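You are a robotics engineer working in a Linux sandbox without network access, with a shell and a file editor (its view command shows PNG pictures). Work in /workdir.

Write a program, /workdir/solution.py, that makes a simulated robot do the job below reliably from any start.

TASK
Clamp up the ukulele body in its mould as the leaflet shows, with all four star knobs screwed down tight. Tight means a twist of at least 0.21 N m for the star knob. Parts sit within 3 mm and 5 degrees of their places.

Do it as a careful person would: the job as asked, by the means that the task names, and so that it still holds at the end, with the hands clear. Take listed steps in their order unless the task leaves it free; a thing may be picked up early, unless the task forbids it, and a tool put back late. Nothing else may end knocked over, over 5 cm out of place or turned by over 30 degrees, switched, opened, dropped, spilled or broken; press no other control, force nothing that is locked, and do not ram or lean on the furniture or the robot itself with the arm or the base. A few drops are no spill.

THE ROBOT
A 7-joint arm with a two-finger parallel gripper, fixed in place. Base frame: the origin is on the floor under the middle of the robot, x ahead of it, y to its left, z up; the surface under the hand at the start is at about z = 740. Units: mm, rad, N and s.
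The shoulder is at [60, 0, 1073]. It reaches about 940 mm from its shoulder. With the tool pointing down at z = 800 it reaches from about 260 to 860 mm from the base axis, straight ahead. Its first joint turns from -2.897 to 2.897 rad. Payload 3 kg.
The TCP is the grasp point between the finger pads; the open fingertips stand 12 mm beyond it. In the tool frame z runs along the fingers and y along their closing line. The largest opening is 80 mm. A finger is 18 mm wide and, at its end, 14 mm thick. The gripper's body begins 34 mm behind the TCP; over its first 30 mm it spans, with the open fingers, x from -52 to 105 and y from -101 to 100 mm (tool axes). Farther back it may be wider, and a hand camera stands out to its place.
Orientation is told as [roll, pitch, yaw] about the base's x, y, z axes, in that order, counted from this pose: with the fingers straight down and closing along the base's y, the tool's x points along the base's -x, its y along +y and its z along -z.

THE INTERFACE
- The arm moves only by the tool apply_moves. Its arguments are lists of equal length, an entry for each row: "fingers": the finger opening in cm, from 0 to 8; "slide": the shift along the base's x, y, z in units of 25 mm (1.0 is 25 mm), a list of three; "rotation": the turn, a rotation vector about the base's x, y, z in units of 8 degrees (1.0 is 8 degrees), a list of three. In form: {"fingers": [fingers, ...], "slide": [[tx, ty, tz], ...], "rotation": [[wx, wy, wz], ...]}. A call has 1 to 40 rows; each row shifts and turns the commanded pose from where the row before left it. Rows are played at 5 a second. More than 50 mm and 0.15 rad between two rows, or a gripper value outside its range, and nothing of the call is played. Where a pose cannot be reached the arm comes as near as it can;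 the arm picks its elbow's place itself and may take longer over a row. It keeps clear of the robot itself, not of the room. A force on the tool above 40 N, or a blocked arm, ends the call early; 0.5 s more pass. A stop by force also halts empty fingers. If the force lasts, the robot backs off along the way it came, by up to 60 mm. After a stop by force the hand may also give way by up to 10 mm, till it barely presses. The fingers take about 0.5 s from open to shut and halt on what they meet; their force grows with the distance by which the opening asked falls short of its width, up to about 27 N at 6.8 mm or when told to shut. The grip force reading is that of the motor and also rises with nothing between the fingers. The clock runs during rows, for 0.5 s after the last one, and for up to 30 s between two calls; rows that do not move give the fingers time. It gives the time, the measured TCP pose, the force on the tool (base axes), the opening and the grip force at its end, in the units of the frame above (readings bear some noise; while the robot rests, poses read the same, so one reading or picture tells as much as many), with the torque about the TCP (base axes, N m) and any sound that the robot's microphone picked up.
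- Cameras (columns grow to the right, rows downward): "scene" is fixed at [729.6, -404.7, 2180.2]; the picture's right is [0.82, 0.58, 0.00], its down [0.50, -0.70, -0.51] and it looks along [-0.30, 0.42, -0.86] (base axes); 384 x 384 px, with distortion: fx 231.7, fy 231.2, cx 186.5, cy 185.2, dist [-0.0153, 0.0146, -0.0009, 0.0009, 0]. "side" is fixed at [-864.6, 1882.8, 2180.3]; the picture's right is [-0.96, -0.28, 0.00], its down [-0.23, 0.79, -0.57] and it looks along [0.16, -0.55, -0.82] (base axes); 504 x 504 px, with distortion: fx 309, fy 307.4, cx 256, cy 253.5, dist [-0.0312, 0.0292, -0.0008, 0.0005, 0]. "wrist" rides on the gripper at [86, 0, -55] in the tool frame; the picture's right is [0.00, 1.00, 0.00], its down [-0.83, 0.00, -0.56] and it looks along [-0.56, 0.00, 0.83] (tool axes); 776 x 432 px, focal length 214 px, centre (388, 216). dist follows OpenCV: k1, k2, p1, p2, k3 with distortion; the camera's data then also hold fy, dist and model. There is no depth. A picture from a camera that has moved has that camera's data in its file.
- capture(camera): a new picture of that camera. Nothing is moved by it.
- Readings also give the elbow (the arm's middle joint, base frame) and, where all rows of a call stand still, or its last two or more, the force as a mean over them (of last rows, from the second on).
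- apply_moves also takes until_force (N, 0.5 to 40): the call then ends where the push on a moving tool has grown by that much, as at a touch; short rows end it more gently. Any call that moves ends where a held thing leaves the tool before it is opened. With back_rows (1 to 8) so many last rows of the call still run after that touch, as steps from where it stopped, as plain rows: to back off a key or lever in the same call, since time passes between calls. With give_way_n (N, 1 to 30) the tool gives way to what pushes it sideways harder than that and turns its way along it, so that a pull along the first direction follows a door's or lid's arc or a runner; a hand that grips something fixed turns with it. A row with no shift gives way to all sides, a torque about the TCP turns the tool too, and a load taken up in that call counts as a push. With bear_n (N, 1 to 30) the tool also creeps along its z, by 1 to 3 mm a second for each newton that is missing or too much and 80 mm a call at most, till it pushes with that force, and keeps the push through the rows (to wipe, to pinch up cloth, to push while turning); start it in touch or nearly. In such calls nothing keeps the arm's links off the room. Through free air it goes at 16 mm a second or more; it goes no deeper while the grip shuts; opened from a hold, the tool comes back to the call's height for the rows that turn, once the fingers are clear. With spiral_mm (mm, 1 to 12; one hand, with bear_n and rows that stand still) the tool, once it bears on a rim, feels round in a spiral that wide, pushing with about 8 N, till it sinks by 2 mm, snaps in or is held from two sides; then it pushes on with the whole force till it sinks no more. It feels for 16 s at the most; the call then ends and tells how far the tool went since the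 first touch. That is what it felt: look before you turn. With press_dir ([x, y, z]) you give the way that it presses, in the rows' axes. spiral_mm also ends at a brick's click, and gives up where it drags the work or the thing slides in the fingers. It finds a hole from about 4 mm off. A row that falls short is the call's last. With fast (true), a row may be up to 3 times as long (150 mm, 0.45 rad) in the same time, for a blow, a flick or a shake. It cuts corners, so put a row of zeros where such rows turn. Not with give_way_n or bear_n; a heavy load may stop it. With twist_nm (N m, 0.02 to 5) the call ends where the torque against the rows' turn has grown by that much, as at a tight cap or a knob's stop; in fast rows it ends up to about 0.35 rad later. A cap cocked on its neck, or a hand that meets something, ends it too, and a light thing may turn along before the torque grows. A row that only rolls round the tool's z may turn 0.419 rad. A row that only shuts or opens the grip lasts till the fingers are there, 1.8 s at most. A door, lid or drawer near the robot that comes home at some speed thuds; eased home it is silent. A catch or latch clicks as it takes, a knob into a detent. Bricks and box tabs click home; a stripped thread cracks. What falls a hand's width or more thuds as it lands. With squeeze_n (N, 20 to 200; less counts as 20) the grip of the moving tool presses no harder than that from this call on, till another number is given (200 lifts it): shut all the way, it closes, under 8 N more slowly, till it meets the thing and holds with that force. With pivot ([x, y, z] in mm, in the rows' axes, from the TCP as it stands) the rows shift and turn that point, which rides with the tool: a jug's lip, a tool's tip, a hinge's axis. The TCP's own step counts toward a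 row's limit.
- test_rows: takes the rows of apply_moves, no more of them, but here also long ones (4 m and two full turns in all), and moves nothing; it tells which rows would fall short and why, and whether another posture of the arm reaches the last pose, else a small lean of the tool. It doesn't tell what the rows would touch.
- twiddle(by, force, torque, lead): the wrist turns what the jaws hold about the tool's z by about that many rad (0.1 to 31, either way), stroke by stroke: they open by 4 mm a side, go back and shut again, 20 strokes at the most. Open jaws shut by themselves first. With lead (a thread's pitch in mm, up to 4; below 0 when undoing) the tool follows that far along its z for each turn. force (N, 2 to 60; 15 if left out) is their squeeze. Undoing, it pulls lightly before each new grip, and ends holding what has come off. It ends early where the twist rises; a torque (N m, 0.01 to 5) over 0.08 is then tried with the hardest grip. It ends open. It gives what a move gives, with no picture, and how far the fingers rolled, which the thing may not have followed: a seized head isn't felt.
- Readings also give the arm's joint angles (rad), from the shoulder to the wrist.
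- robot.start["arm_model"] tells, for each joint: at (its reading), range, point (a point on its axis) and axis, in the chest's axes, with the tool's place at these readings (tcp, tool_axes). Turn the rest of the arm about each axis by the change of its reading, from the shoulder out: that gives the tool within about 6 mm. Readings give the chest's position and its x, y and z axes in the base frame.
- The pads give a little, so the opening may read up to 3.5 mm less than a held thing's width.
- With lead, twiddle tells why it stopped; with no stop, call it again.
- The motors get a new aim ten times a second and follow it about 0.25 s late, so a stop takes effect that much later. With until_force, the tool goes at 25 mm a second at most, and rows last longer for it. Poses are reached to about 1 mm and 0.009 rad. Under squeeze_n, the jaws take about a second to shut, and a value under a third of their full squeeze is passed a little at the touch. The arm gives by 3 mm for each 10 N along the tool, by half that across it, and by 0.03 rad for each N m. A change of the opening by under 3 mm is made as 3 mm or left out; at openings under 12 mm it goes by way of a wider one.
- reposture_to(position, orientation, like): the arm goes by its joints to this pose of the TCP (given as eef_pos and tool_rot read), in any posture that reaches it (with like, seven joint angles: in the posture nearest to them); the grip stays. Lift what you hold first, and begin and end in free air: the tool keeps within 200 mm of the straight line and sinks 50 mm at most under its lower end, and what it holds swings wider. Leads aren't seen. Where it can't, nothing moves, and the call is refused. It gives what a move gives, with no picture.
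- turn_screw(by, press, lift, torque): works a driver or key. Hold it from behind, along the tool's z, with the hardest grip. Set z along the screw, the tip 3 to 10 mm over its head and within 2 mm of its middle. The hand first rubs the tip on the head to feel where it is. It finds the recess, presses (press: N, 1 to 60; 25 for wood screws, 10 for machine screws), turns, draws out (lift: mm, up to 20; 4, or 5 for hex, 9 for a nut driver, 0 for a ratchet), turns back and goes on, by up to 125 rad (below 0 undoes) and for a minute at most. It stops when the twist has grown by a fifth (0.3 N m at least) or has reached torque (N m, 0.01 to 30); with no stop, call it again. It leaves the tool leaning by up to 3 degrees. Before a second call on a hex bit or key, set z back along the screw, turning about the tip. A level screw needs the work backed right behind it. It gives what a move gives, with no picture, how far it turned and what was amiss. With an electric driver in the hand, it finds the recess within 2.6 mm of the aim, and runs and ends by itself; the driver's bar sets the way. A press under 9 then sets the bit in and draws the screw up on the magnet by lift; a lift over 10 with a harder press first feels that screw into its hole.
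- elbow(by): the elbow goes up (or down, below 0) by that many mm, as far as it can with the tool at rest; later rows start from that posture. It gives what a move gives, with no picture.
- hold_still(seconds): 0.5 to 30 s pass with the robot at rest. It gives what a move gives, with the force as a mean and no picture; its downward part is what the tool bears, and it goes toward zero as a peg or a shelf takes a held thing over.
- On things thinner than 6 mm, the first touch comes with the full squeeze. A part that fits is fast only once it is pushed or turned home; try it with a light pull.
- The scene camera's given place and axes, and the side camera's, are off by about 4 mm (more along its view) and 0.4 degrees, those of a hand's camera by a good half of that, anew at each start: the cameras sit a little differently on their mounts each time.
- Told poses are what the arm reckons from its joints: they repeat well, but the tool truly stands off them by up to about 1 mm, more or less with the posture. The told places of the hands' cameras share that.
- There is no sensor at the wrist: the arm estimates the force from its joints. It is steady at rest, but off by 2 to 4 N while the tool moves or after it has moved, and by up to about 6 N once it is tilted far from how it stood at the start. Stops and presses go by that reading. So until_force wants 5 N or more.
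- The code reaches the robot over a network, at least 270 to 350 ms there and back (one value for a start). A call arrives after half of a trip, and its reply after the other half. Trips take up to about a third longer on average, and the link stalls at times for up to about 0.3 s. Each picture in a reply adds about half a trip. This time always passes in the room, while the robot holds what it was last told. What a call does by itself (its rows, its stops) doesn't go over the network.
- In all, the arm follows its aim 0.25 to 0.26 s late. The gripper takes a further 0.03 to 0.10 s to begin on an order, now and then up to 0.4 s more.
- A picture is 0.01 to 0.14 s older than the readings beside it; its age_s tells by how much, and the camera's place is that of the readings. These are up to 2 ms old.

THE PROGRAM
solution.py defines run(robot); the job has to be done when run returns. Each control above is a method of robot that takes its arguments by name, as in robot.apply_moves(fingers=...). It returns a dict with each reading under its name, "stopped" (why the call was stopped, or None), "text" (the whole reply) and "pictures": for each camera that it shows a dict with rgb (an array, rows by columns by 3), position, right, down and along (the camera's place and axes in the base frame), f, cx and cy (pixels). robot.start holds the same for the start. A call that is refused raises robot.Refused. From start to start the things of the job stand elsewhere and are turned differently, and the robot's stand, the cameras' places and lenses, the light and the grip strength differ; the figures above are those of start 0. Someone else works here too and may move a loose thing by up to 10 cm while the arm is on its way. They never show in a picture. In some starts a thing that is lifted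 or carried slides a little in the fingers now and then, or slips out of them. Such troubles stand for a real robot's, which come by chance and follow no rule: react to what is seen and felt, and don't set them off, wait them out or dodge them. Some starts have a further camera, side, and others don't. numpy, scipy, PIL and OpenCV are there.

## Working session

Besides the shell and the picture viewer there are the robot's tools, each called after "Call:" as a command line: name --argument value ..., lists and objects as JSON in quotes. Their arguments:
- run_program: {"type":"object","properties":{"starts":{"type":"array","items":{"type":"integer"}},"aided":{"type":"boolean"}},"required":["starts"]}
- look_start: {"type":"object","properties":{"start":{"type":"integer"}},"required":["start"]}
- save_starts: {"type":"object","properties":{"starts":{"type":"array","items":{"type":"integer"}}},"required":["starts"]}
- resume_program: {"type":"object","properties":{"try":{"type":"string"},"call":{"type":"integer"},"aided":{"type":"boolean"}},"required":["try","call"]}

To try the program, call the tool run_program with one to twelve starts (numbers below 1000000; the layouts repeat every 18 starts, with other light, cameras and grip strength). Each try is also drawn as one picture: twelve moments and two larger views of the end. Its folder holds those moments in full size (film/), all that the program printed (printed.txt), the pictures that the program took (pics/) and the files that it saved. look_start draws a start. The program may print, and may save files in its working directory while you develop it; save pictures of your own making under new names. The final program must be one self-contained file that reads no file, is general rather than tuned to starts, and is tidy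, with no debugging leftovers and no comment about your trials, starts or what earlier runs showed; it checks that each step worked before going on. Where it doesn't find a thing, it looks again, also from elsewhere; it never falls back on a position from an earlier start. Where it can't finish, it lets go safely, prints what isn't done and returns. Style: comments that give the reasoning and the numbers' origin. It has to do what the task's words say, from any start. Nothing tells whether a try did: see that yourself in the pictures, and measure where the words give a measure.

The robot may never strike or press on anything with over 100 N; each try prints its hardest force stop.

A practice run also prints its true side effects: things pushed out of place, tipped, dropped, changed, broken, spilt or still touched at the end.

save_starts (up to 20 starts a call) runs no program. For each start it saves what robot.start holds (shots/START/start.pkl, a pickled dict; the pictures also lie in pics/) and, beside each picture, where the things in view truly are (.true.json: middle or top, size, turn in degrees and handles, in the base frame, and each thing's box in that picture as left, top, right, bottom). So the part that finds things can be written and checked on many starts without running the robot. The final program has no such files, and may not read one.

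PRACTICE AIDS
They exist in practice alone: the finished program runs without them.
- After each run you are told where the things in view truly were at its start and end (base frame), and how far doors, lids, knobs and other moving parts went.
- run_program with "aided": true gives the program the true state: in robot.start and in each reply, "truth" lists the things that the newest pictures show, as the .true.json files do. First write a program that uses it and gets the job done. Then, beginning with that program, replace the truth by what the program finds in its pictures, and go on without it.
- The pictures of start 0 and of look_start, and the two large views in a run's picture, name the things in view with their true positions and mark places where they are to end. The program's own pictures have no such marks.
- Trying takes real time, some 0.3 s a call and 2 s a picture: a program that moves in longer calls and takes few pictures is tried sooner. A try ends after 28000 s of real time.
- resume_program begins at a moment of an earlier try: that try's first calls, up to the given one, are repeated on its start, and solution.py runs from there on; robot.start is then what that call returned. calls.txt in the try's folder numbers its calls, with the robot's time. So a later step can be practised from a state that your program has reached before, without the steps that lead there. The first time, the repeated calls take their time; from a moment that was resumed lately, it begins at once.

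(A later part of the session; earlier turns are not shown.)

```bash
cd /workdir; cat dev/h_job.py
```

```text
# ----------------------------------------------------------------------------
# The job
# ----------------------------------------------------------------------------
# The twist that ends a stroke. The arm's torque reading strays by up to 0.2 N m, which
# still leaves more than the 0.21 N m that the task asks for.
TWIST = 0.45
LOBE = np.pi / 3


def screwed(T, angle):
    """A pose turned clockwise about the vertical through it, and sunk as a thread takes it."""
    return nudged(T, np.r_[0, 0, -PITCH * angle / (2 * np.pi), 0, 0, -angle])


class Job(Workplace):
    def __init__(self, robot):
        super().__init__(robot)
        self.grip = None      # how the load is held
        self.balked = []      # the hand's poses in which a grip has just failed

    # -- Looking ---------------------------------------------------------------
    def refit(self, part, view, spread):
        """Corrects the pose of a part that isn't in the hand. Returns the share of it that is borne out."""
        T, share = fit([view], part.shape, part.T, spread, self.screens(view, part), (7, 5, 3, 2, 1.5),
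                       max(1.2, part.radius / 40))
        say('  refit', part.name, gap(part.T, T) * DEG, share)  #DBG
        part.T = T
        return share

    def see_load(self, view):
        """Measures how the part sits in the fingers, and tells whether the picture shows that.
        It can only slide along the pads and pivot on them."""
        part, tool = self.load, view.tool
        if view.opening < EMPTY:
            raise Dropped(f"the {part.name} is gone from the fingers")
        if self.grip.askew:
            return False
        # A curved edge may also twist a little between the pads, and a knob spin till it lies on its lobes.
        curved = part in self.parts[:2] or part.shape is SOUNDBOARD
        spins, play = ((0, -1.5, 1.5, -3, 3) if curved else [0]), 0.03
        axes, others = tool[:3, :3], self.screens(view, part)
        if part.shape is KNOB:
            spins, play, up = (0, 15, 30, 45), 0.3, (tool @ part.held)[:3, 2]
            axes = squared(np.c_[np.cross(axes[:, 1], up), axes[:, 1], up])

        def rated(T, reaches=(6, 4, 2.5, 1.5)):
            T, share = fit([view], part.shape, T, (2, 0.4, 2, 0.03, 0.06, play), others, reaches, 1.5, axes)
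            # Lines in the background may suit a wrong pose, so the less it has moved the likelier it is.
            # Any straight one would suit a flat part seen edge on.
            moved = np.linalg.norm(part.strays(T, tool @ part.held), axis=1).max()
            edge_on = part.shape in (WASHER, SOUNDBOARD) and abs(carry(inv(T), view.eye)[2]) < 18
            return 0 if edge_on else share - min(0.007 * moved, 0.12), T

        found = [rated(tool @ part.held, (2.5, 1.5))]
        found += [rated(nudged(tool, np.r_[0, 0, 0, axes[:, 2] * deg(spin)]) @ part.held) for spin in spins]
        for enough, swing, travel in ((0.82, 30, 8), (0.6, 80, 16)):
            if max(rating for rating, _ in found) < enough:
                stances = [pose(R=rot(axes[:, 1] * deg(angle)) @ rot(axes[:, 2] * deg(spin)) @ tool[:3, :3]) @ part.held
                           for angle in np.arange(-swing, swing + 0.1, min(120 / part.radius, 5)) for spin in spins]
                spots = carry(tool, np.mgrid[-travel:travel + 1:2, 0:1, -6:travel + 5:2].reshape(3, -1).T)
                found += map(rated, sweep([Grain(view)], part.shape, stances, spots, 2, 3))
        share, T = max(found, key=lambda fitted: fitted[0])
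        say('  held', carry(inv(tool) @ T @ inv(part.held), 0 * Z), gap(part.held, inv(tool) @ T)[3:] * 57.3, share, self.arm.opening)  #DBG
        if share > 0.45:
            part.held = inv(tool) @ T
        return share > 0.45

    def see_mould(self, view):
        """The mould as the hand sees it from here, which takes out the arm's own error of about a millimetre."""
        T, share = fit([view], MOULD, self.mould.T, (1.5, 1.5, 1, 0.003, 0.003, 0.005), self.screens(view, self.mould),
                       (3, 2, 1.5), 3)
        say('  mould', carry(T, RIM * Z) - carry(self.mould.T, RIM * Z), gap(self.mould.T, T)[3:] * 57.3, share)  #DBG
        return T if share > 0.45 else self.mould.T

    # -- Taking and putting down -------------------------------------------------
    def planner(self, part):
        seat = self.mould.T @ part.seat
        return Planner(self.arm.chain, self.space(part), part, seat, lambda: self.staged(part), self.balked)

    def plan(self, part):
        """The next move for a part, and the steps that make it."""
        planner = self.planner(part)
        ways = [(functools.partial(planner.way, stops=stops), (self.take, self.set_down if stops else self.seat))
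                for stops in range(4 * planner.takeable(part.T))]
        for way, steps in ways + [(planner.anyhow, (self.take, self.set_down)), (planner.dragging, (self.drag,))]:
            move = way(part.T)
            if move:
                say('plan', part.name, 'stops', getattr(way, 'keywords', {}).get('stops', getattr(way, '__name__', '')), 'cost', move.cost, 'grip', move.grip.T[:3, 3], move.grip.T[:3, 1], 'tilt', np.degrees(np.arccos(-np.array([(move.start @ move.grip.T)[2, 2], (move.end @ move.grip.T)[2, 2]]).clip(-1, 1))))  #DBG
                return move, steps
        # A new look may show it otherwise, and for want of others the failed grips get another try.
        self.balked = []
        self.lose(part, part.T)
        raise Trouble(f"can't get a grip on the {part.name}")

    def approach(self, part, move):
        """Looks at the part from close by, since it may have been moved. Returns the hand's pose for the grip."""
        part.T = move.start
        self.travel(backed(part.T @ move.grip.T, Planner.HOVER))
        share = self.refit(part, self.arm.look(), (3, 3, 1, 0.004, 0.004, 0.05))
        moved, turned = apart(move.start, part.T)
        # A dark part in the hand's shadow shows few edges; that they lie where they should is then enough.
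        if share < (0.45 if moved < 2 and turned < 0.05 else 0.62):
            self.lose(part, move.start)
            raise Trouble(f"the {part.name} isn't where it was")
        if moved > 5:
            raise Trouble(f"the {part.name} has shifted")
        return part.T @ move.grip.T

    def drag(self, part, move):
        """Slides a part along with the fingertips. Sent 3.5 mm into its top, the stretched arm presses with 5 N."""
        arm = self.arm
        arm.fingers = move.grip.width
        pressed = raised(self.approach(part, move), -3.5)
        arm.line(raised(pressed, 14))
        arm.creep(pressed, 2)
        say('  touch', gap(pressed, arm.tool) * DEG)  #DBG
        if apart(pressed, arm.tool)[0] < 7:      # else the wrong fingertip has come down on it
            arm.play([pressed] * 3 + between(pressed, move.end @ inv(move.start) @ pressed, 4), until_force=20)
            say('  dragged', arm.force, gap(move.end @ move.grip.T, arm.tool) * DEG, arm.joints)  #DBG
        arm.play(between(arm.aim, raised(arm.aim, 15), 5))
        arm.line(backed(arm.aim, 40))
        say('  expected', carry(inv(self.mould.T), part.centre(move.end)), (inv(self.mould.T) @ move.end)[:3, 0])  #DBG
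        self.lose(part, move.end)

    def take(self, part, move):
        """Grips a part and lifts it."""
        arm, grip = self.arm, move.grip
        arm.fingers = grip.before
        goal = self.approach(part, move)
        arm.line(backed(goal, 24))
        # A fingertip may touch the bench a little early; a part that isn't thin is still held well then.
        short = carry(inv(arm.tool), goal[:3, 3]) * [1, 0, 1] if arm.creep(goal, 4) else np.zeros(3)
        there = np.linalg.norm(short) < np.clip(min(part.high - part.low) / 2, 2, 5)
        if there:
            arm.set_fingers(0)
        say('  gripped', arm.opening, arm.force, gap(goal, arm.tool) * DEG)  #DBG
        if not (there and grip.least < arm.opening < grip.width + 3.5):
            arm.set_fingers(grip.before)
            arm.line(backed(arm.aim, 40))
            self.balked.append(goal)
            self.lose(part, part.T)
            raise Trouble(f"the fingers didn't get hold of the {part.name}")
        part.held, self.load, self.grip, self.balked = pose(short) @ grip.held, part, grip, []
        if arm.creep(raised(arm.aim, 30), 5):      # it is under something
            arm.creep(backed(arm.aim, 30), 5)

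    def let_go(self):
        arm, part = self.arm, self.load
        part.T, self.load = arm.tool @ part.held, None
        arm.set_fingers(self.grip.after)
        arm.line(backed(arm.aim, 45))

    def set_down(self, part, move):
        arm, end, held = self.arm, move.end, part.held
        self.travel(raised(end, 30) @ inv(held))
        sure = self.see_load(arm.look())
        if apart(held, part.held)[1] > deg(20):      # too far for the hand to follow: the bench rights it
            part.held, sure = held, False
        goal = end @ inv(part.held)
        goal = raised(goal, max(0.3, 0.8 - self.space().over_ground(goal[None], hand_boxes(self.grip.after))[0]))
        arm.line(raised(goal, 6 if sure else 18))
        arm.creep(goal, 2.5)
        say('  set down', str(arm.reply['stopped'])[:18], arm.force, gap(goal, arm.tool) * DEG)  #DBG
        self.let_go()
        # It may have toppled.
        part.T = end
        if self.refit(part, arm.look(), (3, 3, 1, 0.02, 0.02, 0.2)) < 0.75:
            self.lose(part, end)
        else:
            part.T = self.settled(part, part.T)

    def park(self):
        """Puts the load down on a free place, whichever way it is held."""
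        part = self.load
        self.arm.creep(raised(self.arm.aim, part.depth + 5), 5)
        for held in (part.held, self.grip.held):      # as it hangs now, else as it was taken
            end = self.planner(part).resting(inv(held), self.grip.after)
            if end is not None:
                part.held = held
                return self.set_down(part, Move(0, self.grip, None, end))
        raise Stuck(f"there is no room to put the {part.name} down")

    # -- Fitting -------------------------------------------------------------------
    def feel_down(self, goal, depth, sway):
        """Lowers the load 4 mm past the tops of its pins or the edge of its slot, `depth` above the goal.
        To find the way in, it first strokes to and fro in ever new directions, bearing with 2 to 7 N.
        Rows under 1 mm aren't played, and each is doubled for the arm to follow."""
        if sway:
            rows = [shifted(goal, Z * (depth - z) + sway * rot(Z * k * deg(155)) @ X)
                    for k, z in enumerate(np.linspace(0.5, 2.3, 15))]
            self.arm.play([T for T in rows for _ in range(2)], until_force=16)
        self.arm.play([raised(goal, depth - 4)] * 2, until_force=8)

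    def enter(self, part, seat):
        """Gets the part down its pins or into its slot, which have no lead-in. A long part that catches
        at one end pivots in the fingers without any force to be felt: a picture tells."""
        arm = self.arm
        for sway in (0, 1.0, 1.5, 1.0, 2.0, 1.5, 2.5):
            goal = seat @ inv(part.held)
            if self.space().hand_clear(raised(goal, 3), self.grip.after) < 0:
                raise Trouble(f"the {part.name} has slid too far in the fingers")
            arm.line(raised(goal, part.depth + 3), 8)
            self.feel_down(goal, part.depth, sway)
            stop = arm.reply['stopped']  #DBG
            if not self.see_load(arm.look()):
                break
            heights = part.strays(arm.tool @ part.held, seat)[:, 2]
            say('  enter', sway, stop and stop[:18], arm.force, 'heights', heights.min() - part.depth, heights.max() - part.depth, self.off(seat))  #DBG
            if heights.max() < part.depth - 1.8:
                # The fingertips reach 1.5 mm under a washer, and a knob is let go just short of its thread.
                short = 2.5 if part.shape is WASHER else THREAD + 1 if part.shape is KNOB else 0.5
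                end = raised(seat, short) @ inv(part.held)
                arm.creep(end)
                say('  down', str(arm.reply['stopped'])[:18], arm.force, self.off(seat))  #DBG
                if apart(end, arm.tool)[0] < 4:
                    return
                heights = part.strays(arm.tool @ part.held, seat)[:, 2]
            arm.line(raised(arm.aim, max(part.depth + 2 - heights.min(), 3)), 8)
        raise Trouble(f"the {part.name} doesn't go in")

    def off(self, seat):  #DBG
        return (np.kron(np.eye(2), self.mould.T[:3, :3].T) @ gap(seat, self.arm.tool @ self.load.held)) * DEG  #DBG

    def seat(self, part, move):
        """Brings the held part to its seat, lets go and checks that it stays there."""
        arm, first, second = self.arm, part is self.parts[0], part is self.parts[1]
        nominal = inv(self.mould.T) @ move.end
        # The spreader passes the short brace's pockets on their neck side and slides under them.
        # The second side passes the ends of the first a little wide, above the mould's rim.
        aside, height = (-24 * Y, 36) if part.shape is SPREADER else (-3 * X, 41) if second else (0 * X, None)
        hover = raised(self.mould.T @ shifted(nominal, aside), part.over) @ inv(part.held)
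        if part.shape is BAR and carry(inv(self.mould.T), arm.aim[:3, 3])[0] > MOULD[0].high[0]:
            # Turned crosswise first, it can't fall into the slot beside the mould, where no finger would reach it.
            arm.travel(shifted(hover, self.mould.T[:3, :3] @ [160, -nominal[1, 3], 10]), self.space(), part)
        self.travel(hover)
        view = arm.look()
        if not self.see_load(view):
            raise Trouble(f"can't make out how the {part.name} is held")
        M = self.see_mould(view)
        # The sides go in a little short of the mould's wall, so as not to catch on its rim.
        seat = M @ shifted(nominal, -1.5 * X if first else 0.5 * X if second else 0 * X)
        if height:
            arm.line(raised(M @ shifted(nominal, aside), height) @ inv(part.held), 8)
            arm.creep(raised(seat, height) @ inv(part.held))
        self.enter(part, seat)
        if first:
            arm.creep(M @ shifted(nominal, 0.7 * X + 0.5 * Z) @ inv(part.held))
        self.let_go()
        self.check(part, raised(M @ nominal, THREAD if part.shape is KNOB else 0))
        if part.shape is not KNOB:      # the seat itself tells best where it is
            part.T = move.end

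    def check(self, part, seat):
        """A single picture mixes up height and slant, so it is asked whether it fits the part in its seat
        about as well as in any pose nearby."""
        view, left = self.arm.look(), part.T
        part.T, spin = seat, 0.2 if part.shape is KNOB else 0.005
        in_seat, seated = self.refit(part, view, (0.5, 0.5, 0.3, 0.002, 0.002, spin)), part.T
        part.T = left
        anywhere = self.refit(part, view, (3, 3, 3, 0.05, 0.05, 0.05))
        say('==', part.name, in_seat, anywhere, gap(seat, seated) * DEG, gap(seat, part.T) * DEG)  #DBG
        if in_seat > max(0.55, anywhere - 0.15) and apart(seat, seated)[0] < 2.5:
            part.T, part.done = seated, True
            return
        if anywhere < 0.62:
            self.lose(part, left)
        raise Trouble(f"the {part.name} isn't in its seat")

    def install(self, part):
        """Takes a part to its seat. After any trouble it begins anew from how things then lie."""
        if part.done: return  #DBG
        for attempt in range(20):
            try:
                if self.load:
                    self.park()
                    if part is self.parts[1]:      # in catching, it may have levered the first side off the wall
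                        self.parts[0].done = False
                        self.install(self.parts[0])
                if part.T is None:
                    self.hunt(part, attempt)
                if part.T is None:
                    raise Stuck(f"can't find the {part.name}")
                move, steps = self.plan(part)
                for step in steps:
                    step(part, move)
            except Stuck:
                raise
            except Trouble as trouble:
                say('TROUBLE', trouble, self.arm.opening, carry(inv(self.mould.T), self.arm.tool[:3, 3]), self.arm.reply['text'][-160:].replace('\n', ' | '))  #DBG
                if self.load and (isinstance(trouble, Dropped) or self.arm.opening < EMPTY):
                    self.lose(part, self.arm.tool @ part.held)
            if part.done:
                return
        raise Stuck(f"the {part.name} can't be got into its seat")

    # -- Screwing the knobs down -----------------------------------------------------
    def straddle(self, knob):
        """Brings the open fingers round a knob on its stud, where the joints have most room for a stroke.
        Returns that pose and the lobes that a stroke may pass. Near the base the elbow folds too far for an
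        upright hand, so it leans, and then turns less far."""
        arm, chain, stud = self.arm, self.arm.chain, carry(self.mould.T, knob.seat[:3, 3])
        # The axis is taken halfway between the stud as surveyed and the knob as seen.
        upright = flat(*(stud + knob.T[:3, 3])[:2] / 2, knob.T[2, 3], yaw_of(knob.T))

        def room(T, lobes):
            angles = np.linspace(0, LOBE * lobes + deg(20), 2 * lobes + 3)
            postures = [chain.posture(screwed(T, angle)) for angle in angles]
            return min(-1 if q is None else min(chain.roll_left(q), 10 * chain.fold_left(q)) for q in postures)

        for lean, lobes in ((0, 3), (24, 2), (24, 1)):
            grips = from_above(8 * Z, Y, 26.8, 0, {lean, -lean})[::2]
            poses = [upright @ twin @ grip.T for twin in knob.twins for grip in grips]
            goal = max([T for T in poses if T[2, 0] > -0.01], key=lambda T: room(T, lobes))      # camera up
            if room(goal, lobes) > 0.4:
                break
        arm.fingers = 40
        self.travel(raised(goal, 30))
        if arm.creep(goal, 6) and apart(goal, arm.tool)[0] > 3:
            raise Trouble("the fingers don't get round a star knob")
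        return goal, lobes

    def stroke(self, begin, angle, step):
        """Turns the knob, pressing a little so that its thread takes, and goes back with open fingers.
        Tells whether the knob held back: the twist ended the stroke, or the lobes forced the jaws apart,
        which with their 15 mm lever takes 0.3 N m even of a weak grip of 20 N."""
        arm = self.arm
        most = 0.4 if begin[2, 2] < -0.999 else 0.14      # what a row may turn
        arm.set_fingers(0)
        width = arm.opening
        # Each way's first row doesn't turn: it only makes up for how far the hand has strayed.
        angles = np.linspace(0, angle, int(angle / min(step, most)) + 2)
        stopped = arm.play([raised(screwed(begin, a), -0.25 * a) for a in angles], twist_nm=TWIST)
        say('    stroke', stopped and stopped[:30], np.array(arm.reply['torque']), arm.force, arm.opening, arm.joints[[2, 3, 6]])  #DBG
        held_back = width > 20 and ("torque" in (stopped or "") or arm.opening > width + 1.5)
        turned = wrap(yaw_of(begin @ inv(arm.tool)) - angle / 2) + angle / 2
        arm.set_fingers(40)
        arm.glide([raised(screwed(begin, a), PITCH * (a - turned) / (2 * np.pi))
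                   for a in np.linspace(turned, 0, int(abs(turned) / most) + 2)])
        return held_back

    def wind(self, knob, lobes, beyond=0.0, step=0.4):
        """Turns a knob on by so many lobes, or till it holds back; after whole lobes the fingers meet its flats
        again. A last stroke may go `beyond` that. Returns whether it held back, and its height above its seat."""
        arm, (begin, most), stopped = self.arm, self.straddle(knob), False
        strokes = [LOBE * min(most, lobes - done) for done in range(0, max(lobes, 1), most)]
        strokes[-1] += beyond
        for angle in strokes:
            stopped = self.stroke(begin, angle, step)
            if stopped:
                break
            begin, knob.T = (raised(T, -PITCH * angle / (2 * np.pi)) for T in (begin, knob.T))
        view = arm.look()
        arm.line(raised(arm.aim, 30))
        others = self.screens(view, knob)
        # It may have stayed behind, if its thread didn't take at once.
        T, share = max((fit([view], KNOB, knob.T @ flat(0, 0, z, deg(spin)), (1, 1, 2, 0.01, 0.01, 0.2), others,
                            (6, 4, 2.5, 1.5), 1.2) for spin in (0, 15, 30, 45) for z in (0, 2.5)),
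                       key=lambda found: found[1])
        say('  knob', gap(self.mould.T @ knob.seat, T) * DEG, share)  #DBG
        if share < 0.55:
            raise Trouble("a star knob isn't to be seen on its stud")
        knob.T = T
        return stopped, T[2, 3] - knob.seat[2, 3]

    def run_down(self, knob):
        """Spins a knob down to just above its washer. Any further and it would lever the bar about
        the soundboard's edge, lifting the other end above the start of the thread."""
        height = knob.T[2, 3] - knob.seat[2, 3]
        for _ in range(6):
            if height < 2.2:
                return
            _, height = self.wind(knob, int(np.clip(round(6 * (height - 1.7) / PITCH), 3, 18)))
        raise Trouble("a star knob doesn't run down its thread")

    def tighten(self):
        """Goes crosswise round the knobs, half a turn at a time, till each has held back. Then each must
        hold back a short slow stroke as well, and be seen down on its washer. Both strokes end between
        two flats, where slipping jaws show."""
        knobs = [self.parts[k] for k in (-4, -1, -3, -2)]
        loose = knobs
        for _ in range(14):
            if loose:
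                loose = [knob for knob in loose if not self.wind(knob, 3, deg(20), 0.22)[0]]
                continue
            tries = [self.wind(knob, 0, deg(25), 0.06) for knob in knobs]
            loose = [knob for knob, (stopped, height) in zip(knobs, tries) if not stopped or height > 1.8]
            if not loose:
                return
        raise Trouble("a star knob doesn't come tight")

    # -- The whole -------------------------------------------------------------------
    def persist(self, step, *arguments):
        """Does a step with empty fingers, and again if it goes wrong."""
        for left in (2, 1, 0):
            try:
                return step(*arguments)
            except Trouble:
                say('TROUBLE', traceback.format_exc()[-90:].strip().split('\n')[-1])  #DBG
                if not left:
                    raise
                self.withdraw(40)

    def withdraw(self, height):
        """Puts down what is held, opens the fingers and lifts the hand."""
        if self.load:
            try:
                self.park()
            except Trouble:
                # Lowered till it touches, it is at least not dropped.
                self.arm.creep(raised(self.arm.aim, BENCH - self.arm.aim[2, 3]), 5)
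                self.let_go()
        self.arm.set_fingers(max(self.arm.fingers, 40))
        self.arm.creep(raised(self.arm.aim, height), 5)

    def work(self):
        self.persist(self.survey)
        self.persist(self.spot_leaflet)
        self.persist(self.take_stock)
        for part in self.parts:
            self.install(part)
            if part.shape is KNOB:
                self.persist(self.run_down, part)
        self.persist(self.tighten)
```

```bash
cd /workdir; grep -n "washer" runs/045_start126/log.txt | cut -c1-190 | head -70
```

```text
189:[87 c393 1498s] plan washer stops 0 cost 3.23 grip [0. 0. 9.] [0. 1. 0.] tilt [0. 0.]
190:[88 c396 1503s]   refit washer [ 0.41 -0.14  0.66  0.05 -0.01 -0.1 ] 0.92
205:[94 c431 1577s]   refit washer [-0.01 -0.11  0.07  0.   -0.    0.  ] 0.88
206:[94 c431 1577s]   refit washer [-0.28 -0.07 -3.34  0.28 -0.15  0.23] 0.89
207:[94 c431 1577s] == washer 0.88 0.89 [-0.01 -0.11  0.07  0.   -0.    0.  ] [-0.35 -0.11  1.15  0.43 -0.45  0.19]
208:[94 c431 1578s] plan washer stops 0 cost 6.02 grip [0. 0. 9.] [-0. -1. -0.] tilt [18. 18.]
209:[95 c434 1581s]   refit washer [ 0.64 -0.1   0.55  0.01 -0.02  0.02] 0.92
220:[99 c456 1625s]   refit washer [-0.08 -0.42  0.13  0.   -0.01 -0.  ] 0.85
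221:[99 c456 1625s]   refit washer [-1.87 -0.4  -1.03  0.18  1.17  0.09] 0.84
222:[99 c456 1625s] == washer 0.85 0.84 [-0.08 -0.42  0.13  0.   -0.01 -0.  ] [-1.59 -0.47  2.71  0.15  1.39  0.15]
223:[99 c456 1626s] plan washer stops 0 cost 3.2 grip [0. 0. 9.] [0. 1. 0.] tilt [0. 0.]
224:[100 c459 1629s]   refit washer [ 0.45 -0.36  0.53  0.05 -0.   -0.07] 0.92
231:[103 c475 1648s]   refit washer [-1.08 -0.37 -0.18  0.   -0.02 -0.  ] 0.81
232:[103 c475 1648s]   refit washer [-1.72 -0.26 -1.39  0.03 -0.73  0.17] 0.81
233:[103 c475 1648s] == washer 0.81 0.81 [-1.08 -0.37 -0.18  0.   -0.02 -0.  ] [-1.81 -0.42  0.71 -0.04 -0.88 -0.14]
234:[103 c475 1649s] plan washer stops 0 cost 6.1 grip [0. 0. 9.] [0. 1. 0.] tilt [18. 18.]
235:[104 c478 1652s]   refit washer [ 0.53 -0.    0.38  0.01 -0.01 -0.17] 0.92
250:[108 c506 1703s]   refit washer [ 1.41 -0.28 -0.13 -0.27 -0.62 -3.55] 0.59
251:[108 c506 1703s] hunt washer 0 [  20.01 -299.94  752.7 ]
253:[111 c515 1713s] found washer 0.9 at [  20.7 -299.9  754.2] up [-0.  0.  1.] x [ 0.98  0.22 -0.  ]
255:[111 c515 1714s] TROUBLE can't get a grip on the washer 80.0 [  17.18 -294.31  879.2 ] 79, 2.351, 0.002, 0.794, 0.29] | elbow: [163.1, -95.8, 1368.1] | chest position: [-0.1, 0.1, 1072.9
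256:[111 c515 1714s] hunt washer 0 [  20.74 -299.87  752.7 ]
258:[114 c524 1726s] found washer 0.96 at [  20.7 -299.7  754.7] up [-0.07  0.07  0.99] x [ 0.96  0.25 -0.07]
260:[114 c524 1727s] TROUBLE can't get a grip on the washer 80.0 [  20.78 -293.41  878.8 ] 5, 2.391, 0.155, 0.712, 0.745] | elbow: [157.9, -93.9, 1370.0] | chest position: [-0.1, 0.1, 1072.9
261:[114 c524 1727s] hunt washer 0 [  20.69 -299.7   752.7 ]
263:[117 c533 1738s] found washer 0.85 at [  20.6 -299.9  754.4] up [-0.1   0.11  0.99] x [ 0.97  0.23 -0.1 ]
265:[117 c533 1739s] TROUBLE can't get a grip on the washer 80.0 [  18.98 -294.11  879.  ] 74, 2.365, 0.08, 0.764, 0.517] | elbow: [160.9, -95.9, 1368.8] | chest position: [-0.1, 0.1, 1072.9
266:[117 c533 1739s] hunt washer 0 [  20.62 -299.85  752.7 ]
268:[120 c542 1750s] found washer 0.86 at [  20.7 -299.8  754.9] up [-0.09  0.    1.  ] x [ 1.   -0.01 -0.09]
270:[120 c542 1751s] TROUBLE can't get a grip on the washer 80.0 [  16.98 -294.31  879.2 ] , 2.351, -0.007, 0.794, 0.288] | elbow: [160.9, -99.0, 1367.8] | chest position: [-0.1, 0.1, 1072.9
271:[120 c542 1751s] hunt washer 0 [  20.69 -299.82  752.7 ]
273:[123 c551 1761s] found washer 0.96 at [  20.7 -299.8  754.9] up [-0.1   0.09  0.99] x [ 0.99 -0.05 -0.1 ]
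275:[123 c551 1761s] TROUBLE can't get a grip on the washer 80.0 [  19.38 -293.21  879.4 ] 7, 2.395, 0.164, 0.712, 0.742] | elbow: [158.0, -91.8, 1370.9] | chest position: [-0.1, 0.1, 1072.9
276:[123 c551 1761s] hunt washer 0 [  20.73 -299.85  752.7 ]
278:[126 c560 1772s] found washer 0.88 at [  20.6 -299.7  755.2] up [-0.1   0.05  0.99] x [ 0.99 -0.13 -0.1 ]
280:[126 c560 1773s] TROUBLE can't get a grip on the washer 80.0 [  19.28 -293.51  879.  ] 316, 2.361, 0.07, 0.77, 0.524] | elbow: [160.0, -97.8, 1368.0] | chest position: [-0.1, 0.1, 1072.9
281:[126 c560 1773s] hunt washer 0 [  20.61 -299.71  752.7 ]
283:[129 c569 1783s] found washer 0.88 at [  20.7 -299.9  754.2] up [-0. -0.  1.] x [ 0.99 -0.13 -0.  ]
285:[129 c569 1784s] TROUBLE can't get a grip on the washer 80.0 [  17.58 -294.31  879.  ]  2.349, -0.021, 0.798, 0.305] | elbow: [160.0, -100.0, 1367.1] | chest position: [-0.1, 0.1, 1072.9
286:[129 c569 1784s] hunt washer 0 [  20.73 -299.86  752.7 ]
288:[132 c578 1796s] found washer 0.96 at [  21.1 -299.8  754.4] up [-0.02  0.08  1.  ] x [ 0.95  0.3  -0.02]
290:[132 c578 1797s] TROUBLE can't get a grip on the washer 80.0 [  21.28 -292.71  879.  ] 9, 2.389, 0.138, 0.716, 0.761] | elbow: [156.0, -97.0, 1370.1] | chest position: [-0.1, 0.1, 1072.9
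291:[132 c578 1797s] hunt washer 0 [  21.06 -299.81  752.7 ]
293:[135 c587 1808s] found washer 0.82 at [  20.7 -300.   754.6] up [-0.07  0.06  1.  ] x [ 0.95  0.29 -0.07]
295:[135 c587 1808s] TROUBLE can't get a grip on the washer 80.0 [  18.98 -292.91  878.8 ] 5, 2.368, 0.056, 0.759, 0.531] | elbow: [157.0, -98.9, 1368.1] | chest position: [-0.1, 0.1, 1072.9
296:[135 c587 1808s] hunt washer 0 [  20.72 -300.    752.7 ]
298:[138 c596 1820s] found washer 0.85 at [  20.9 -300.   754.2] up [-0.  0.  1.] x [ 0.98  0.18 -0.  ]
300:[138 c596 1822s] TROUBLE can't get a grip on the washer 80.0 [  17.18 -294.51  879.3 ]  2.356, -0.024, 0.785, 0.309] | elbow: [158.0, -101.1, 1367.9] | chest position: [-0.1, 0.1, 1072.9
301:[138 c596 1822s] hunt washer 0 [  20.9  -299.96  752.7 ]
303:[141 c605 1832s] found washer 0.96 at [  20.9 -300.   754.3] up [-0.05  0.11  0.99] x [ 0.96  0.28 -0.05]
305:[141 c605 1833s] TROUBLE can't get a grip on the washer 80.0 [  20.38 -293.71  879.2 ] 3, 2.388, 0.129, 0.723, 0.763] | elbow: [155.1, -98.1, 1370.2] | chest position: [-0.1, 0.1, 1072.9
306:[141 c605 1833s] hunt washer 0 [  20.87 -300.05  752.7 ]
308:[144 c614 1845s] found washer 0.84 at [  20.6 -299.9  754.7] up [-0.06  0.05  1.  ] x [ 0.96  0.26 -0.06]
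310:[144 c614 1846s] TROUBLE can't get a grip on the washer 80.0 [  18.78 -292.81  879.2 ] 7, 2.368, 0.051, 0.763, 0.539] | elbow: [156.9, -99.9, 1368.2] | chest position: [-0.1, 0.1, 1072.9
311:[144 c614 1846s] hunt washer 0 [  20.61 -299.93  752.7 ]
313:[147 c623 1857s] found washer 0.91 at [  20.7 -299.8  754.3] up [-0.08  0.03  1.  ] x [ 0.97  0.23 -0.08]
315:[147 c623 1858s] TROUBLE can't get a grip on the washer 80.0 [  17.08 -294.21  878.4 ]  2.351, -0.035, 0.796, 0.311] | elbow: [159.0, -102.1, 1367.0] | chest position: [-0.1, 0.1, 1072.9
316:[147 c623 1858s] hunt washer 0 [  20.67 -299.76  752.7 ]
318:[150 c632 1869s] found washer 0.95 at [  20.6 -299.8  754.8] up [-0.11  0.08  0.99] x [ 0.96  0.25 -0.11]
320:[150 c632 1870s] TROUBLE can't get a grip on the washer 80.0 [  20.38 -294.11  878.4 ] 9, 2.388, 0.126, 0.717, 0.766] | elbow: [155.0, -99.1, 1369.0] | chest position: [-0.1, 0.1, 1072.9
321:[150 c632 1870s] hunt washer 0 [  20.64 -299.75  752.7 ]
323:[153 c641 1880s] found washer 0.82 at [  20.7 -299.9  755.1] up [-0.08  0.06  1.  ] x [ 0.97  0.22 -0.08]
325:[153 c641 1881s] TROUBLE can't get a grip on the washer 80.0 [  19.18 -293.41  879.  ] 6, 2.37, 0.045, 0.757, 0.538] | elbow: [156.0, -100.9, 1368.0] | chest position: [-0.1, 0.1, 1072.9
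326:[153 c641 1881s] hunt washer 0 [  20.68 -299.9   752.7 ]
328:[156 c650 1893s] found washer 0.86 at [  20.6 -299.9  754.2] up [-0.  0.  1.] x [ 0.98  0.21 -0.  ]
330:[156 c650 1895s] TROUBLE can't get a grip on the washer 80.0 [  16.98 -294.91  879.1 ]  2.349, -0.047, 0.798, 0.321] | elbow: [156.0, -106.1, 1366.8] | chest position: [-0.1, 0.1, 1072.9
331:[156 c650 1895s] hunt washer 0 [  20.62 -299.9   752.7 ]
333:[159 c659 1905s] found washer 0.96 at [  20.8 -299.7  754.7] up [-0.06  0.1   0.99] x [ 0.94  0.35 -0.06]
335:[159 c659 1906s] TROUBLE can't get a grip on the washer 80.0 [  21.18 -293.61  878.6 ] , 2.388, 0.112, 0.716, 0.777] | elbow: [153.0, -102.0, 1368.9] | chest position: [-0.1, 0.1, 1072.9
336:[159 c659 1906s] hunt washer 0 [  20.83 -299.69  752.7 ]
```

```bash
cd /workdir; cat dev/g_cell.py; cat dev/c_zkit.py
```

```text
# ----------------------------------------------------------------------------
# The workplace: where things are, and looking at them
# ----------------------------------------------------------------------------
def missing_kinds(parts):
    """One part of each shape that has no known place, with the number of them."""
    missing = [part for part in parts if part.T is None]
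    return [(part, sum(other.shape is part.shape for other in missing))
            for part in {id(part.shape): part for part in missing}.values()]


class Workplace:
    SURE = 0.72      # a true pose has over 0.8 of its edges borne out, a false one seldom over 0.7

    def __init__(self, robot):
        self.arm = Arm(robot)
        self.mould, self.rests = Thing("mould", MOULD, done=True), Thing("rests", RESTS, screen=[])
        # As a screen it is a little lower, so that it doesn't hide the foot of what stands on it.
        screen = [box(*BOARD_X, -BOARD_Y, BOARD_Y, BENCH, BOARD - 2)]
        self.board = Thing("workboard", WORKBOARD, screen=screen, done=True)
        self.leaflet = Thing("leaflet", LEAFLET)
        self.parts = kit()
        self.load = None      # the part in the hand

    def things(self, without=()):
        return [t for t in [self.mould, self.board, self.rests, self.leaflet] + self.parts
                if t.T is not None and t is not self.load and t not in without]

    def space(self, *without):
        return Space(self.mould.T, self.things(without))

    def screens(self, view, thing):
        """The bodies that may hide a thing in a view."""
        bodies = [(t.screen, t.T) for t in self.things([thing])]
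        if self.load not in (None, thing):
            bodies.append((self.load.shape, view.tool @ self.load.held))
        return bodies

    def lose(self, part, T):
        """Forgets a part's pose; it was at T last."""
        part.last_seen, part.T, self.load = T, None, None

    def travel(self, goal):
        if not self.arm.travel(goal, self.space(), self.load):
            raise Trouble("no clear way for the arm")

    def look_at(self, spot, distance, turn=0.0, pitch=0.3):
        """A picture of a spot, with the camera facing `turn` away from the arm's own direction or
        as near to that as the arm can; None if it can't. At a pitch of 0.6 the camera looks straight down."""
        outwards = np.arctan2(spot[1], spot[0] - self.arm.chain.shoulder[0])
        space = self.space()
        for further, less, aside in itertools.product((1, 1.4, 2), (0, 0.3, 0.6), (0, -0.5, 0.5, -1)):
            R = rot(Z * (outwards + turn + aside * np.copysign(1, turn))) @ rot(Y * (pitch - less)) @ DOWN
            camera = pose(R=R) @ self.arm.mount.T
            goal = pose(spot - camera[:3, 3] - further * distance * camera[:3, 2], R)
            # The hand stays above any part that may stand there unseen.
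            if goal[2, 3] > BOARD + 85 and space.hand_clear(goal, 80) > 12 and self.arm.travel(goal, space, self.load):
                return self.arm.look()

    def spot_mould(self):
        """Finds the mould roughly: in the first picture, else from high up on an arc over the bench."""
        arm, view = self.arm, self.arm.first_view
        for bearing in (0, 0.7, -0.7, 1.4, -1.4, None):
            T, share = find_mould(view)
            if share > self.SURE:
                return T
            if bearing is not None:
                arm.line(raised(arm.aim, max(0, 1130 - arm.aim[2, 3])))
                arm.line(flat(0, 0, 1130, bearing) @ pose((470, 0, 0), rot(Y * 0.25) @ DOWN), 35)
                view = arm.look()
        raise Trouble("the mould isn't to be seen")

    def views_from(self, *stations):
        """Pictures from those stations (x, y, z, yaw, pitch) in the mould's frame that are in reach."""
        views = []
        for x, y, z, yaw, pitch in stations:
            goal = self.mould.T @ pose((x, y, z), rot(Z * yaw) @ rot(Y * pitch) @ DOWN)
            if self.arm.chain.posture(goal) is not None:
                self.travel(goal)
                views.append(self.arm.look())
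        return views

    def survey(self):
        """Finds the mould and calibrates the camera on it."""
        self.mould.T = self.board.T = self.rests.T = self.spot_mould()
        # Till the leaflet is seen, it is taken to stand right behind the workboard.
        self.leaflet.T = self.mould.T @ flat(BOARD_X[1], 0, BENCH) @ LEAFLET_FRAME
        views = self.views_from((70, 0, 1010, 0, 0), (20, 0, 930, 0, 0.45), (0, 0, 930, 1.57, 0), (0, 0, 930, 2.8, 0),
                                (0, 0, 930, -1.4, 0), (0, 0, 930, 0, -0.15), (105, -150, 945, 0, 0),
                                (105, 150, 945, 0, 0))
        self.mould.T = self.board.T = self.rests.T = M = calibrate(views, MOULD, self.mould.T)
        say('mould', M[:3, 3], np.degrees(yaw_of(M)), borne_out(views, MOULD, M))  #DBG
        if borne_out(views, MOULD, M) < self.SURE:
            raise Trouble("the mould doesn't look as it should")
        # Parts with a rest are expected on it; each is looked at before it is taken.
        for part in self.parts:
            part.T = None if part.home is None else M @ part.home

    def spot_leaflet(self):
        """The leaflet stands close behind the clamp bars, in the hand's way. Each pair of views shows
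        its lower corners."""
        M = self.mould.T
        for x, y, z in ((105, 150, 945), (90, 230, 945), (80, 90, 990)):
            views = self.views_from((x, y, z, 0, 0), (x, -y, z, 0, 0))
            found = find_leaflet(views, M, [(BAR, M @ place) for place in BAR_HOMES]) if views else None
            say('leaflet', found is not None and ((inv(M) @ found)[:2, 3], np.degrees(yaw_of(inv(M) @ found))))  #DBG
            if found is not None:      # taken as 2 degrees steeper, to keep the hand a few millimetres off it
                self.leaflet.T = nudged(found, np.r_[0, 0, 0, -deg(2) * M[:3, 1]])
                return

    def take_stock(self):
        """Finds the loose parts. They are laid out in the leaflet's order, the blocks and the spreader
        near the braces and the knobs near the washers, so that is where the search begins."""
        knobs = [part for part in self.parts if part.shape is KNOB]
        others = [part for part in self.parts if part.home is None and part not in knobs]
        for parts, centres in ((others, [(220, -210), (220, -350)]), (knobs, [(-80, 410), (140, 420)])):
            centres = [carry(self.mould.T, (x, y, BOARD)) for x, y in centres]
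            # A part that is still missing then may be hidden by another; it is hunted when its turn comes.
            for part in parts:
                part.last_seen = pose(np.mean(centres, 0))
            self.search(parts, self.views_of(centres, 210, ((0.5, 0.3), (-0.5, 0.1))), centres, 150)

    def hunt(self, part, attempt):
        """Looks for a part where it was last, then ever farther from there over all the bench that is in reach.
        Each look is from a somewhat different side."""
        near = part.centre(part.last_seen) * [1, 1, 0]
        near[2] = RIM if np.linalg.norm(near - self.mould.T[:3, 3]) < 170 else BOARD
        spots = carry(self.mould.T, [(x, y, BOARD) for x in (-60, 100, 260) for y in range(-480, 481, 160)])
        for k, spot in enumerate([near, near] + sorted(spots, key=lambda spot: np.linalg.norm(spot - near))):
            say('hunt', part.name, k, carry(inv(self.mould.T), spot))  #DBG
            if k > 7: return  #DBG
            twist = 0.3 * ((2 * k + attempt) % 3)
            views = self.views_of([spot], 210, ((twist, 0.3), (twist + 0.9, 0.2), (twist - 0.9, 0.2)))
            self.review(views, spot)
            self.search([part], views, [spot], 125, twist)
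            if part.T is not None:
                return

    def views_of(self, centres, distance, looks):
        self.arm.fingers = 80
        views = [self.look_at(centre, distance, turn, pitch) for centre in centres for turn, pitch in looks]
        return [view for view in views if view]

    def review(self, views, spot):
        """Corrects the poses of the loose parts round a spot: whatever moved one may have nudged others."""
        for part in self.parts if views else ():
            if part.T is not None and not part.done and np.linalg.norm(part.centre() - spot) < 170:
                T, share = fit(views, part.shape, part.T, (4, 4, 0.3, 0.005, 0.005, 0.1), self.screens(views[0], part),
                               (8, 5, 3, 2, 1.5))
                say('  review', part.name, gap(part.T, T) * DEG, share)  #DBG
                part.T = T if share > 0.62 else part.T

    def search(self, parts, views, centres, radius, twist=0.0):
        """Gives a place to those of the parts that the views show within a radius of the centres."""
        if not views:
            return
        far = Finder(views, self.things(), self.space())
        guesses = [(*guess, part) for part, count in missing_kinds(parts)
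                   for place in far.places(part, centres, radius, count + 2) for guess in far.lying(part, place)]
        self.assign(parts, guesses + [(*far.rate(part, part.last_seen), part) for part in parts if part.T is None], 0.8)
        # What is left unexplained is looked at from close by.
        tried = []
        while missing_kinds(parts) and len(tried) < len(parts) + 2:
            far = Finder(views, self.things(), self.space())
            lists = [far.places(part, centres, radius, 3) for part, _ in missing_kinds(parts)]
            # A big part shows by its shape even where it leans, a small one rather as something odd.
            lists.insert(1 if parts[0].radius > 60 else 0, far.oddities(centres, radius, 4))
            place = next((place for places in itertools.zip_longest(*lists) for place in places
                          if place is not None and all(np.linalg.norm(place - other) > 20 for other in tried)), None)
            if place is None:
                return
            tried.append(place)
            say('closer look', carry(inv(self.mould.T), place))  #DBG
            close = self.views_of([place], max(150, 1.5 * parts[0].radius), ((twist + 0.7, 0.45), (twist - 0.7, 0.15)))
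            near = Finder(close, self.things(), self.space())
            for poses, least in ((near.lying, 0.82), (near.leaning, self.SURE)) if close else ():
                guesses = [(*guess, part) for part, _ in missing_kinds(parts) for guess in poses(part, place)]
                if self.assign(parts, guesses, least):
                    break

    def assign(self, parts, guesses, least):
        """Takes the guesses (rating, pose, a part of that kind) best first. Tells if any was taken."""
        say('guesses', [(g[2].name[:4], round(float(g[0]), 2)) for g in sorted(guesses, key=lambda guess: -guess[0])[:8]])  #DBG
        taken = False
        for rating, T, kind in sorted(guesses, key=lambda guess: -guess[0]):
            part = next((part for part in parts if part.shape is kind.shape and part.T is None), None)
            if part and rating > least and self.vacant(part, T):
                part.T, taken = self.settled(part, T), True
                say('found', part.name, rating, self.tell(part))  #DBG
        return taken

    def vacant(self, part, T):
        centres = [other.centre() for other in self.parts if other.T is not None and other.radius < 60]
        return self.space(part).sunk(part, T) < 5 and all(np.linalg.norm(part.centre(T) - c) > 12 for c in centres)

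    def settled(self, part, T):
        """Pictures tell height and slant least well: a part that nearly lies flat does so exactly."""
        ups = np.array([twin[:3, :3] @ up for twin in part.twins for up in part.ups]) @ T[:3, :3].T
        up = ups[ups[:, 2].argmax()]
        level = nudged(T, np.r_[0, 0, 0, np.cross(up, Z)])
        points, space = carry(level, part.skin), self.space()
        above = np.min(points[:, 2] - space.level(points))
        if space.on_mould(part.centre(T)):
            above = min(points[:, 2].min() - LEDGES, key=abs)
        return raised(level, -above) if up[2] > np.cos(deg(4.5)) and abs(above) < 3 else T

    def staged(self, part):
        """The poses in which a part may be set down on its way. Each way of lying gets the place on the
        workboard that has most room round it and is easy to reach, about where the sides stood."""
        if part.shape is SOUNDBOARD:      # off its rests, too little of it is left to grip
            return [self.mould.T @ part.home]
        spots = np.array([(x, y, BOARD) for x in range(-80, 81, 20) for y in range(-380, -199, 10)])
        reach = np.linalg.norm((carry(self.mould.T, spots) - self.arm.chain.shoulder)[:, :2], axis=1)
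        cloud = carry(inv(self.mould.T), self.space(part).cloud)
        others, found = KDTree(cloud[cloud[:, 2] > BOARD + 2, :2]), []
        for stance in part.stances(part.ups, deg(30)):
            outline = np.unique(np.round(carry(stance, part.skin)[:, :2] / 8), axis=0) * 8 + spots[:, None, :2]
            room = others.query(outline)[0].min(1) * (outline[..., 0].min(1) > BOARD_X[0])
            best = np.argmax(np.where(room > 12, np.minimum(room, 100) - 0.2 * np.abs(reach - 500), -np.inf))
            found += [self.mould.T @ shifted(stance, spots[best])] if room[best] > 12 else []
        return found

    def tell(self, part):  #DBG
        T = inv(self.mould.T) @ part.T  #DBG
        return f"at {part.centre(T).round(1)} up {T[2, :3].round(2)} x {T[:3, 0].round(2)}"  #DBG


# ----------------------------------------------------------------------------
# The parts: where each waits, where it belongs and how it is held
# ----------------------------------------------------------------------------
EMPTY = 0.5      # the opening reads 0 with nothing between the pads, and 1.3 or more on a side's wall


class Grip:
    """The tool's pose in a part's frame, the width between the pads, and how much it is disliked.
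    In a grip that is `askew` the part may turn as the pads close on it."""

    def __init__(self, at, closing, width, approach=-Z, cost=0.0, askew=False):
        y = unit(closing)
        self.T, self.width, self.cost = pose(at, np.c_[np.cross(y, approach), y, approach]), width, cost
        self.held = inv(self.T)      # the part's pose in the tool's frame once the jaws are shut
        # Room for a millimetre or two of error on each side; under 12 mm the jaws take a detour.
        self.before, self.after = max(13, width + 8), max(13, width + 5)
        # The pads give by up to 3.5 mm.
        self.askew, self.least = askew, max(EMPTY, 0 if askew else width - 5)


def from_above(at, closing, width, cost=0.0, leans=(0,)):
    """Grips from above with the camera on either side, leaning about the closing line."""
    return [Grip(at, side * np.array(closing, float), width, rot(unit(closing) * deg(lean)) @ -Z, cost + abs(lean) / 10)
            for side in (1, -1) for lean in leans]


def all_round(T, size, axis):
    """Grips on two opposite faces of a box at T, from every direction and on any patch of them."""
    closing, u, v = np.roll(T[:3, :3].T, -axis, 0)
    half = np.roll(size, -axis) / 2

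    def face(across):
        return np.array([a * u + b * v for a in across(half[1]) for b in across(half[2])])

    samples, grips = face(lambda h: np.linspace(-h, h, int(h) + 3)), []
    # On a small face the pad's middle may well lie beyond the edge. A long part held far from its middle swings.
    patches = face(lambda h: np.linspace(-1, 1, 5) * (h + 3.5 if h < 8 else h if h < 60 else 30))
    angles = deg([a + b for a in range(0, 360, 90) for b in (0, 18, 36, 45, 54, 72)])
    for angle, patch in itertools.product(angles, patches):
        approach = rot(closing * angle) @ u
        # A pad is 18 mm square with its middle 3 mm beyond the TCP. It needs a span to hold a part against turning.
        local = (samples - patch) @ np.c_[np.cross(closing, approach), approach]
        under = local[np.abs(local).max(1) < 8]
        span = np.linalg.norm(np.ptp(under, axis=0)) if len(under) else 0
        if span > 6:
            at, cost = T[:3, 3] + patch - 3 * approach, 12 / span + np.linalg.norm(patch) / 40
            grips += [Grip(at, side * closing, size[axis], approach, cost) for side in (1, -1)]
    return grips


def turns(count, over=False):
    """The turns about z, and the flips, that leave a part looking the same."""
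    return np.array([pose(R=rot(Z * 2 * np.pi * k / count) @ flip)
                     for k in range(count) for flip in ([np.eye(3), rot(X * np.pi)] if over else [np.eye(3)])])


class Part(Thing):
    """`home` (its rest on the workboard, if it has one) and `seat` are in the mould's frame. `depth` is
    how far it slides from meeting its pins or pocket to its seat, `over` the height at which it is clear
    of all. `grips` serve to seat it. `ups` are its directions that may point up when it lies loose, and
    `faces` the boxes (pose, size, closing axis) by which it can be turned over."""

    def __init__(self, name, shape, home, seat, twins, grips, depth, over, ups=(Z,), faces=()):
        super().__init__(name, shape)
        self.home, self.seat, self.twins, self.grips = home, seat, twins, grips
        self.depth, self.over, self.ups, self.faces = depth, over, ups, faces
        self.radius = np.linalg.norm(self.high - self.low) / 2
        self.middle = (self.low + self.high) / 2
        self.held = None      # its pose in the tool's frame while it is in the hand
        self.last_seen = None      # its pose before it went missing

    def holds(self):
        """The grips that serve to move it about on the bench: those in which the open hand is clear of it."""
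        return self.grips + [grip for face in self.faces for grip in all_round(*face)
                             if nearest(carry(inv(grip.T), self.skin), hand_boxes(grip.before)) > 2.5]

    def centre(self, T=None):
        return carry(self.T if T is None else T, self.middle)

    def strays(self, T, other):
        """How far each corner of the part at T is from its place at another pose."""
        corners = np.where(CORNERS, self.low, self.high)
        return carry(T, corners) - carry(other, corners)

    def stances(self, ups, step):
        """The part resting on the origin, with each of these directions up and turned by steps of about `step`."""
        count, kept = 12 * int(np.ceil(np.pi / 6 / step)), np.zeros((0, 3, 3))
        for up, k in itertools.product(ups, range(count)):
            R = rot(Z * 2 * np.pi * k / count) @ Rotation.align_vectors([Z], [up])[0].as_matrix()
            # The trace tells the angle between two rotations: twins of a kept one are left out.
            if np.einsum("kij,tij->kt", kept, R @ self.twins[:, :3, :3]).max(initial=0) < 1 + 2 * np.cos(3 / count):
                kept = np.vstack([kept, R[None]])
        return [pose(-R @ self.middle * [1, 1, 0] - Z * self.bottom(pose(R=R)), R) for R in kept]


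LEANS = (0, -12, 12, -24, 24)


def side(hand):
    wall = body_outline(-1.7, 240)[:241] * [hand, 1]

    def on_wall(y):
        """A frame in the wall, with its x across it."""
        k = np.argmin(np.abs(wall[:, 1] - y))
        along = wall[k + 1] - wall[k - 1]
        return flat(*wall[k], 0, np.arctan2(-along[0], along[1]))

    # Held by its wall between two pockets, near its centre of mass. 14 mm of it stand out of the mould.
    # Where the wall's bend changes sides, flat pads settle 1.5 degrees off its tangent.
    grips = [g for y, twist, cost in ((10, deg(1.5) * hand, 0), (20, 0, 2), (-32, 0, 8))
             for g in from_above(carry(on_wall(y), 26.5 * Z), rot(Z * twist) @ on_wall(y)[:3, 0], 2.4, cost)]
    home = flat(0, -285, BOARD + 25, -np.pi / 2) @ flat(15 * hand, -1.1, 0)
    # It may topple onto its two bouts or its two ends. Near the ends its wall is upright even then.
    return Part("bent side", side_shape(hand), home, flat(0, 0, FLOOR + 25), turns(1), grips, RIM - FLOOR, 55,
                (Z, unit([-hand, 0.167, 0]), hand * X, -Z),
                [(on_wall(y), (2.4, 16, 50), 0) for y in (-115.4, -109, -45, 15, 100, 112, 115.4)])


def block(name, shape, y):
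    # The fingers sit off the middle, away from the wall, and high, to keep the hand's body above the studs.
    size = 2 * shape[0].high
    grips = [g for off in (-4.5, 4.5) for g in from_above((0, off, 26.5), X, size[0], 0, LEANS)]
    return Part(name, shape, None, flat(0, y, FLOOR + 24.5), turns(2, True), grips, PIN_TOP - FLOOR, 62,
                (Z, Y, X), [(pose(), size, axis) for axis in range(3)])


def spreader():
    return Part("waist spreader", SPREADER, None, flat(0, WAIST_PINS, FLOOR + 12), turns(2, True),
                from_above((0, 0, 12), Y, 18.6, 0, LEANS), PIN_TOP - FLOOR, 62,
                (Z, Y, X), [(pose(), 2 * SPREADER[0].high, axis) for axis in (1, 2)])


def brace(name, length, home, y):
    # The fingertips stay just above the rests. At the medium brace's middle the neck block is in their way.
    grips = [g for off in (0, -34, 34) for g in from_above((off, 0, 8.5), Y, 7, abs(off) / 20, LEANS)]
    return Part(name, [brick(length, 7, 10)], home, flat(0, y, SIDE_TOP - 5.6), turns(2, True), grips, 9.5, 20,
                (Z, Y, X), [(pose(), (length, 7, 10), axis) for axis in (1, 2)])


def soundboard():
    # One finger goes into the sound hole and the other to the waist, where the two edges are nearest.
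    # Each flat pad bridges a hollow edge and so stands off it a little. A rest runs under the hole's
    # edge, so the fingertips end level with the underside; higher still if it lies on the bare bench.
    grips = []
    for hand, (z, cost) in itertools.product((1, -1), ((10.5, 0), (11.7, 3))):
        closing = unit([hand * 52.7, 11.5, 0])
        grips += from_above(np.array([0, -44, z]) + 37.4 * closing, closing, 34.6, cost)
    return Part("soundboard", SOUNDBOARD, flat(32, 268, 767.9, np.pi / 2), flat(0, 0, SIDE_TOP + 1.25), turns(1),
                grips, RIM_PIN_TOP - SIDE_TOP, 18)


def bar(home, y):
    # Held 10 mm off its middle, so that the camera sees the nearer hole: nothing else tells how it sits
    # lengthwise. The second grip keeps the hand's body higher, where the leaflet stands close.
    grips = [Grip((-10, 0, z), Y, 24, cost=cost) for z, cost in ((7.5, 0), (12, 0.7))]
    return Part("clamp bar", BAR, home, flat(0, y, BAR_TOP - 8), turns(2, True), grips, STUD_TOP - BAR_TOP + 16, 40,
                (Z, Y, X), [(pose(), 2 * BAR[0].high, axis) for axis in (1, 2)])


def washer(home, x, y):
    # The second grip is for a washer that has fallen flat on the bench.
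    grips = from_above((0, 0, 9), Y, 22, 0, (0, -18, 18)) + from_above((0, 0, 11.4), Y, 22, 2)
    return Part("washer", WASHER, home, flat(x, y, BAR_TOP + 1.5), turns(12), grips, STUD_TOP - BAR_TOP, 24)


def knob(x, y):
    # Best held on two lobes a side. Beside the workboard's edge it may have to be held askew, or high up.
    grips = [g for spin, width, cost in ((90, 26.8, 0), (0, 30.4, 0.7), (15, 29.5, 1), (-15, 29.5, 1))
             for z, more in ((8, 0), (12.5, 0.7), (16.5, 2))
             for g in from_above(z * Z, rot(Z * deg(spin)) @ X, width, cost + more)]
    grips += from_above(8 * Z, Y, 26.8, 0, (-24, 24))
    # It may lie on its top, on two lobes, or slant on two lobes and the boss. It is turned over by two lobes' tips.
    return Part("star knob", KNOB, None, flat(x, y, BAR_TOP + 3 + 9.5), turns(6), grips,
                STUD_TOP - BAR_TOP - 3, 22, (Z, Y, -Z, unit([0, 0.8, 0.6])), [(pose(3.75 * Z), (30.4, 2, 11.5), 0)])


def kit():
    """All parts, in the leaflet's order."""
    return ([side(1), side(-1), block("neck block", NECK_BLOCK, NECK_PIN), block("tail block", TAIL_BLOCK, TAIL_PIN),
             spreader(), brace("long brace", 160.5, flat(-33, -428, 765.8), 55),
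             brace("short brace", 100, flat(147, -345, 765.8, np.pi / 2), -8),
             brace("medium brace", 115, flat(147, -428, 765.8), -80), soundboard(),
             bar(BAR_HOMES[0], 56), bar(BAR_HOMES[1], -74)]
            + [washer(home, *stud) for home, stud in zip(WASHER_HOMES, STUDS)] + [knob(*stud) for stud in STUDS])
```

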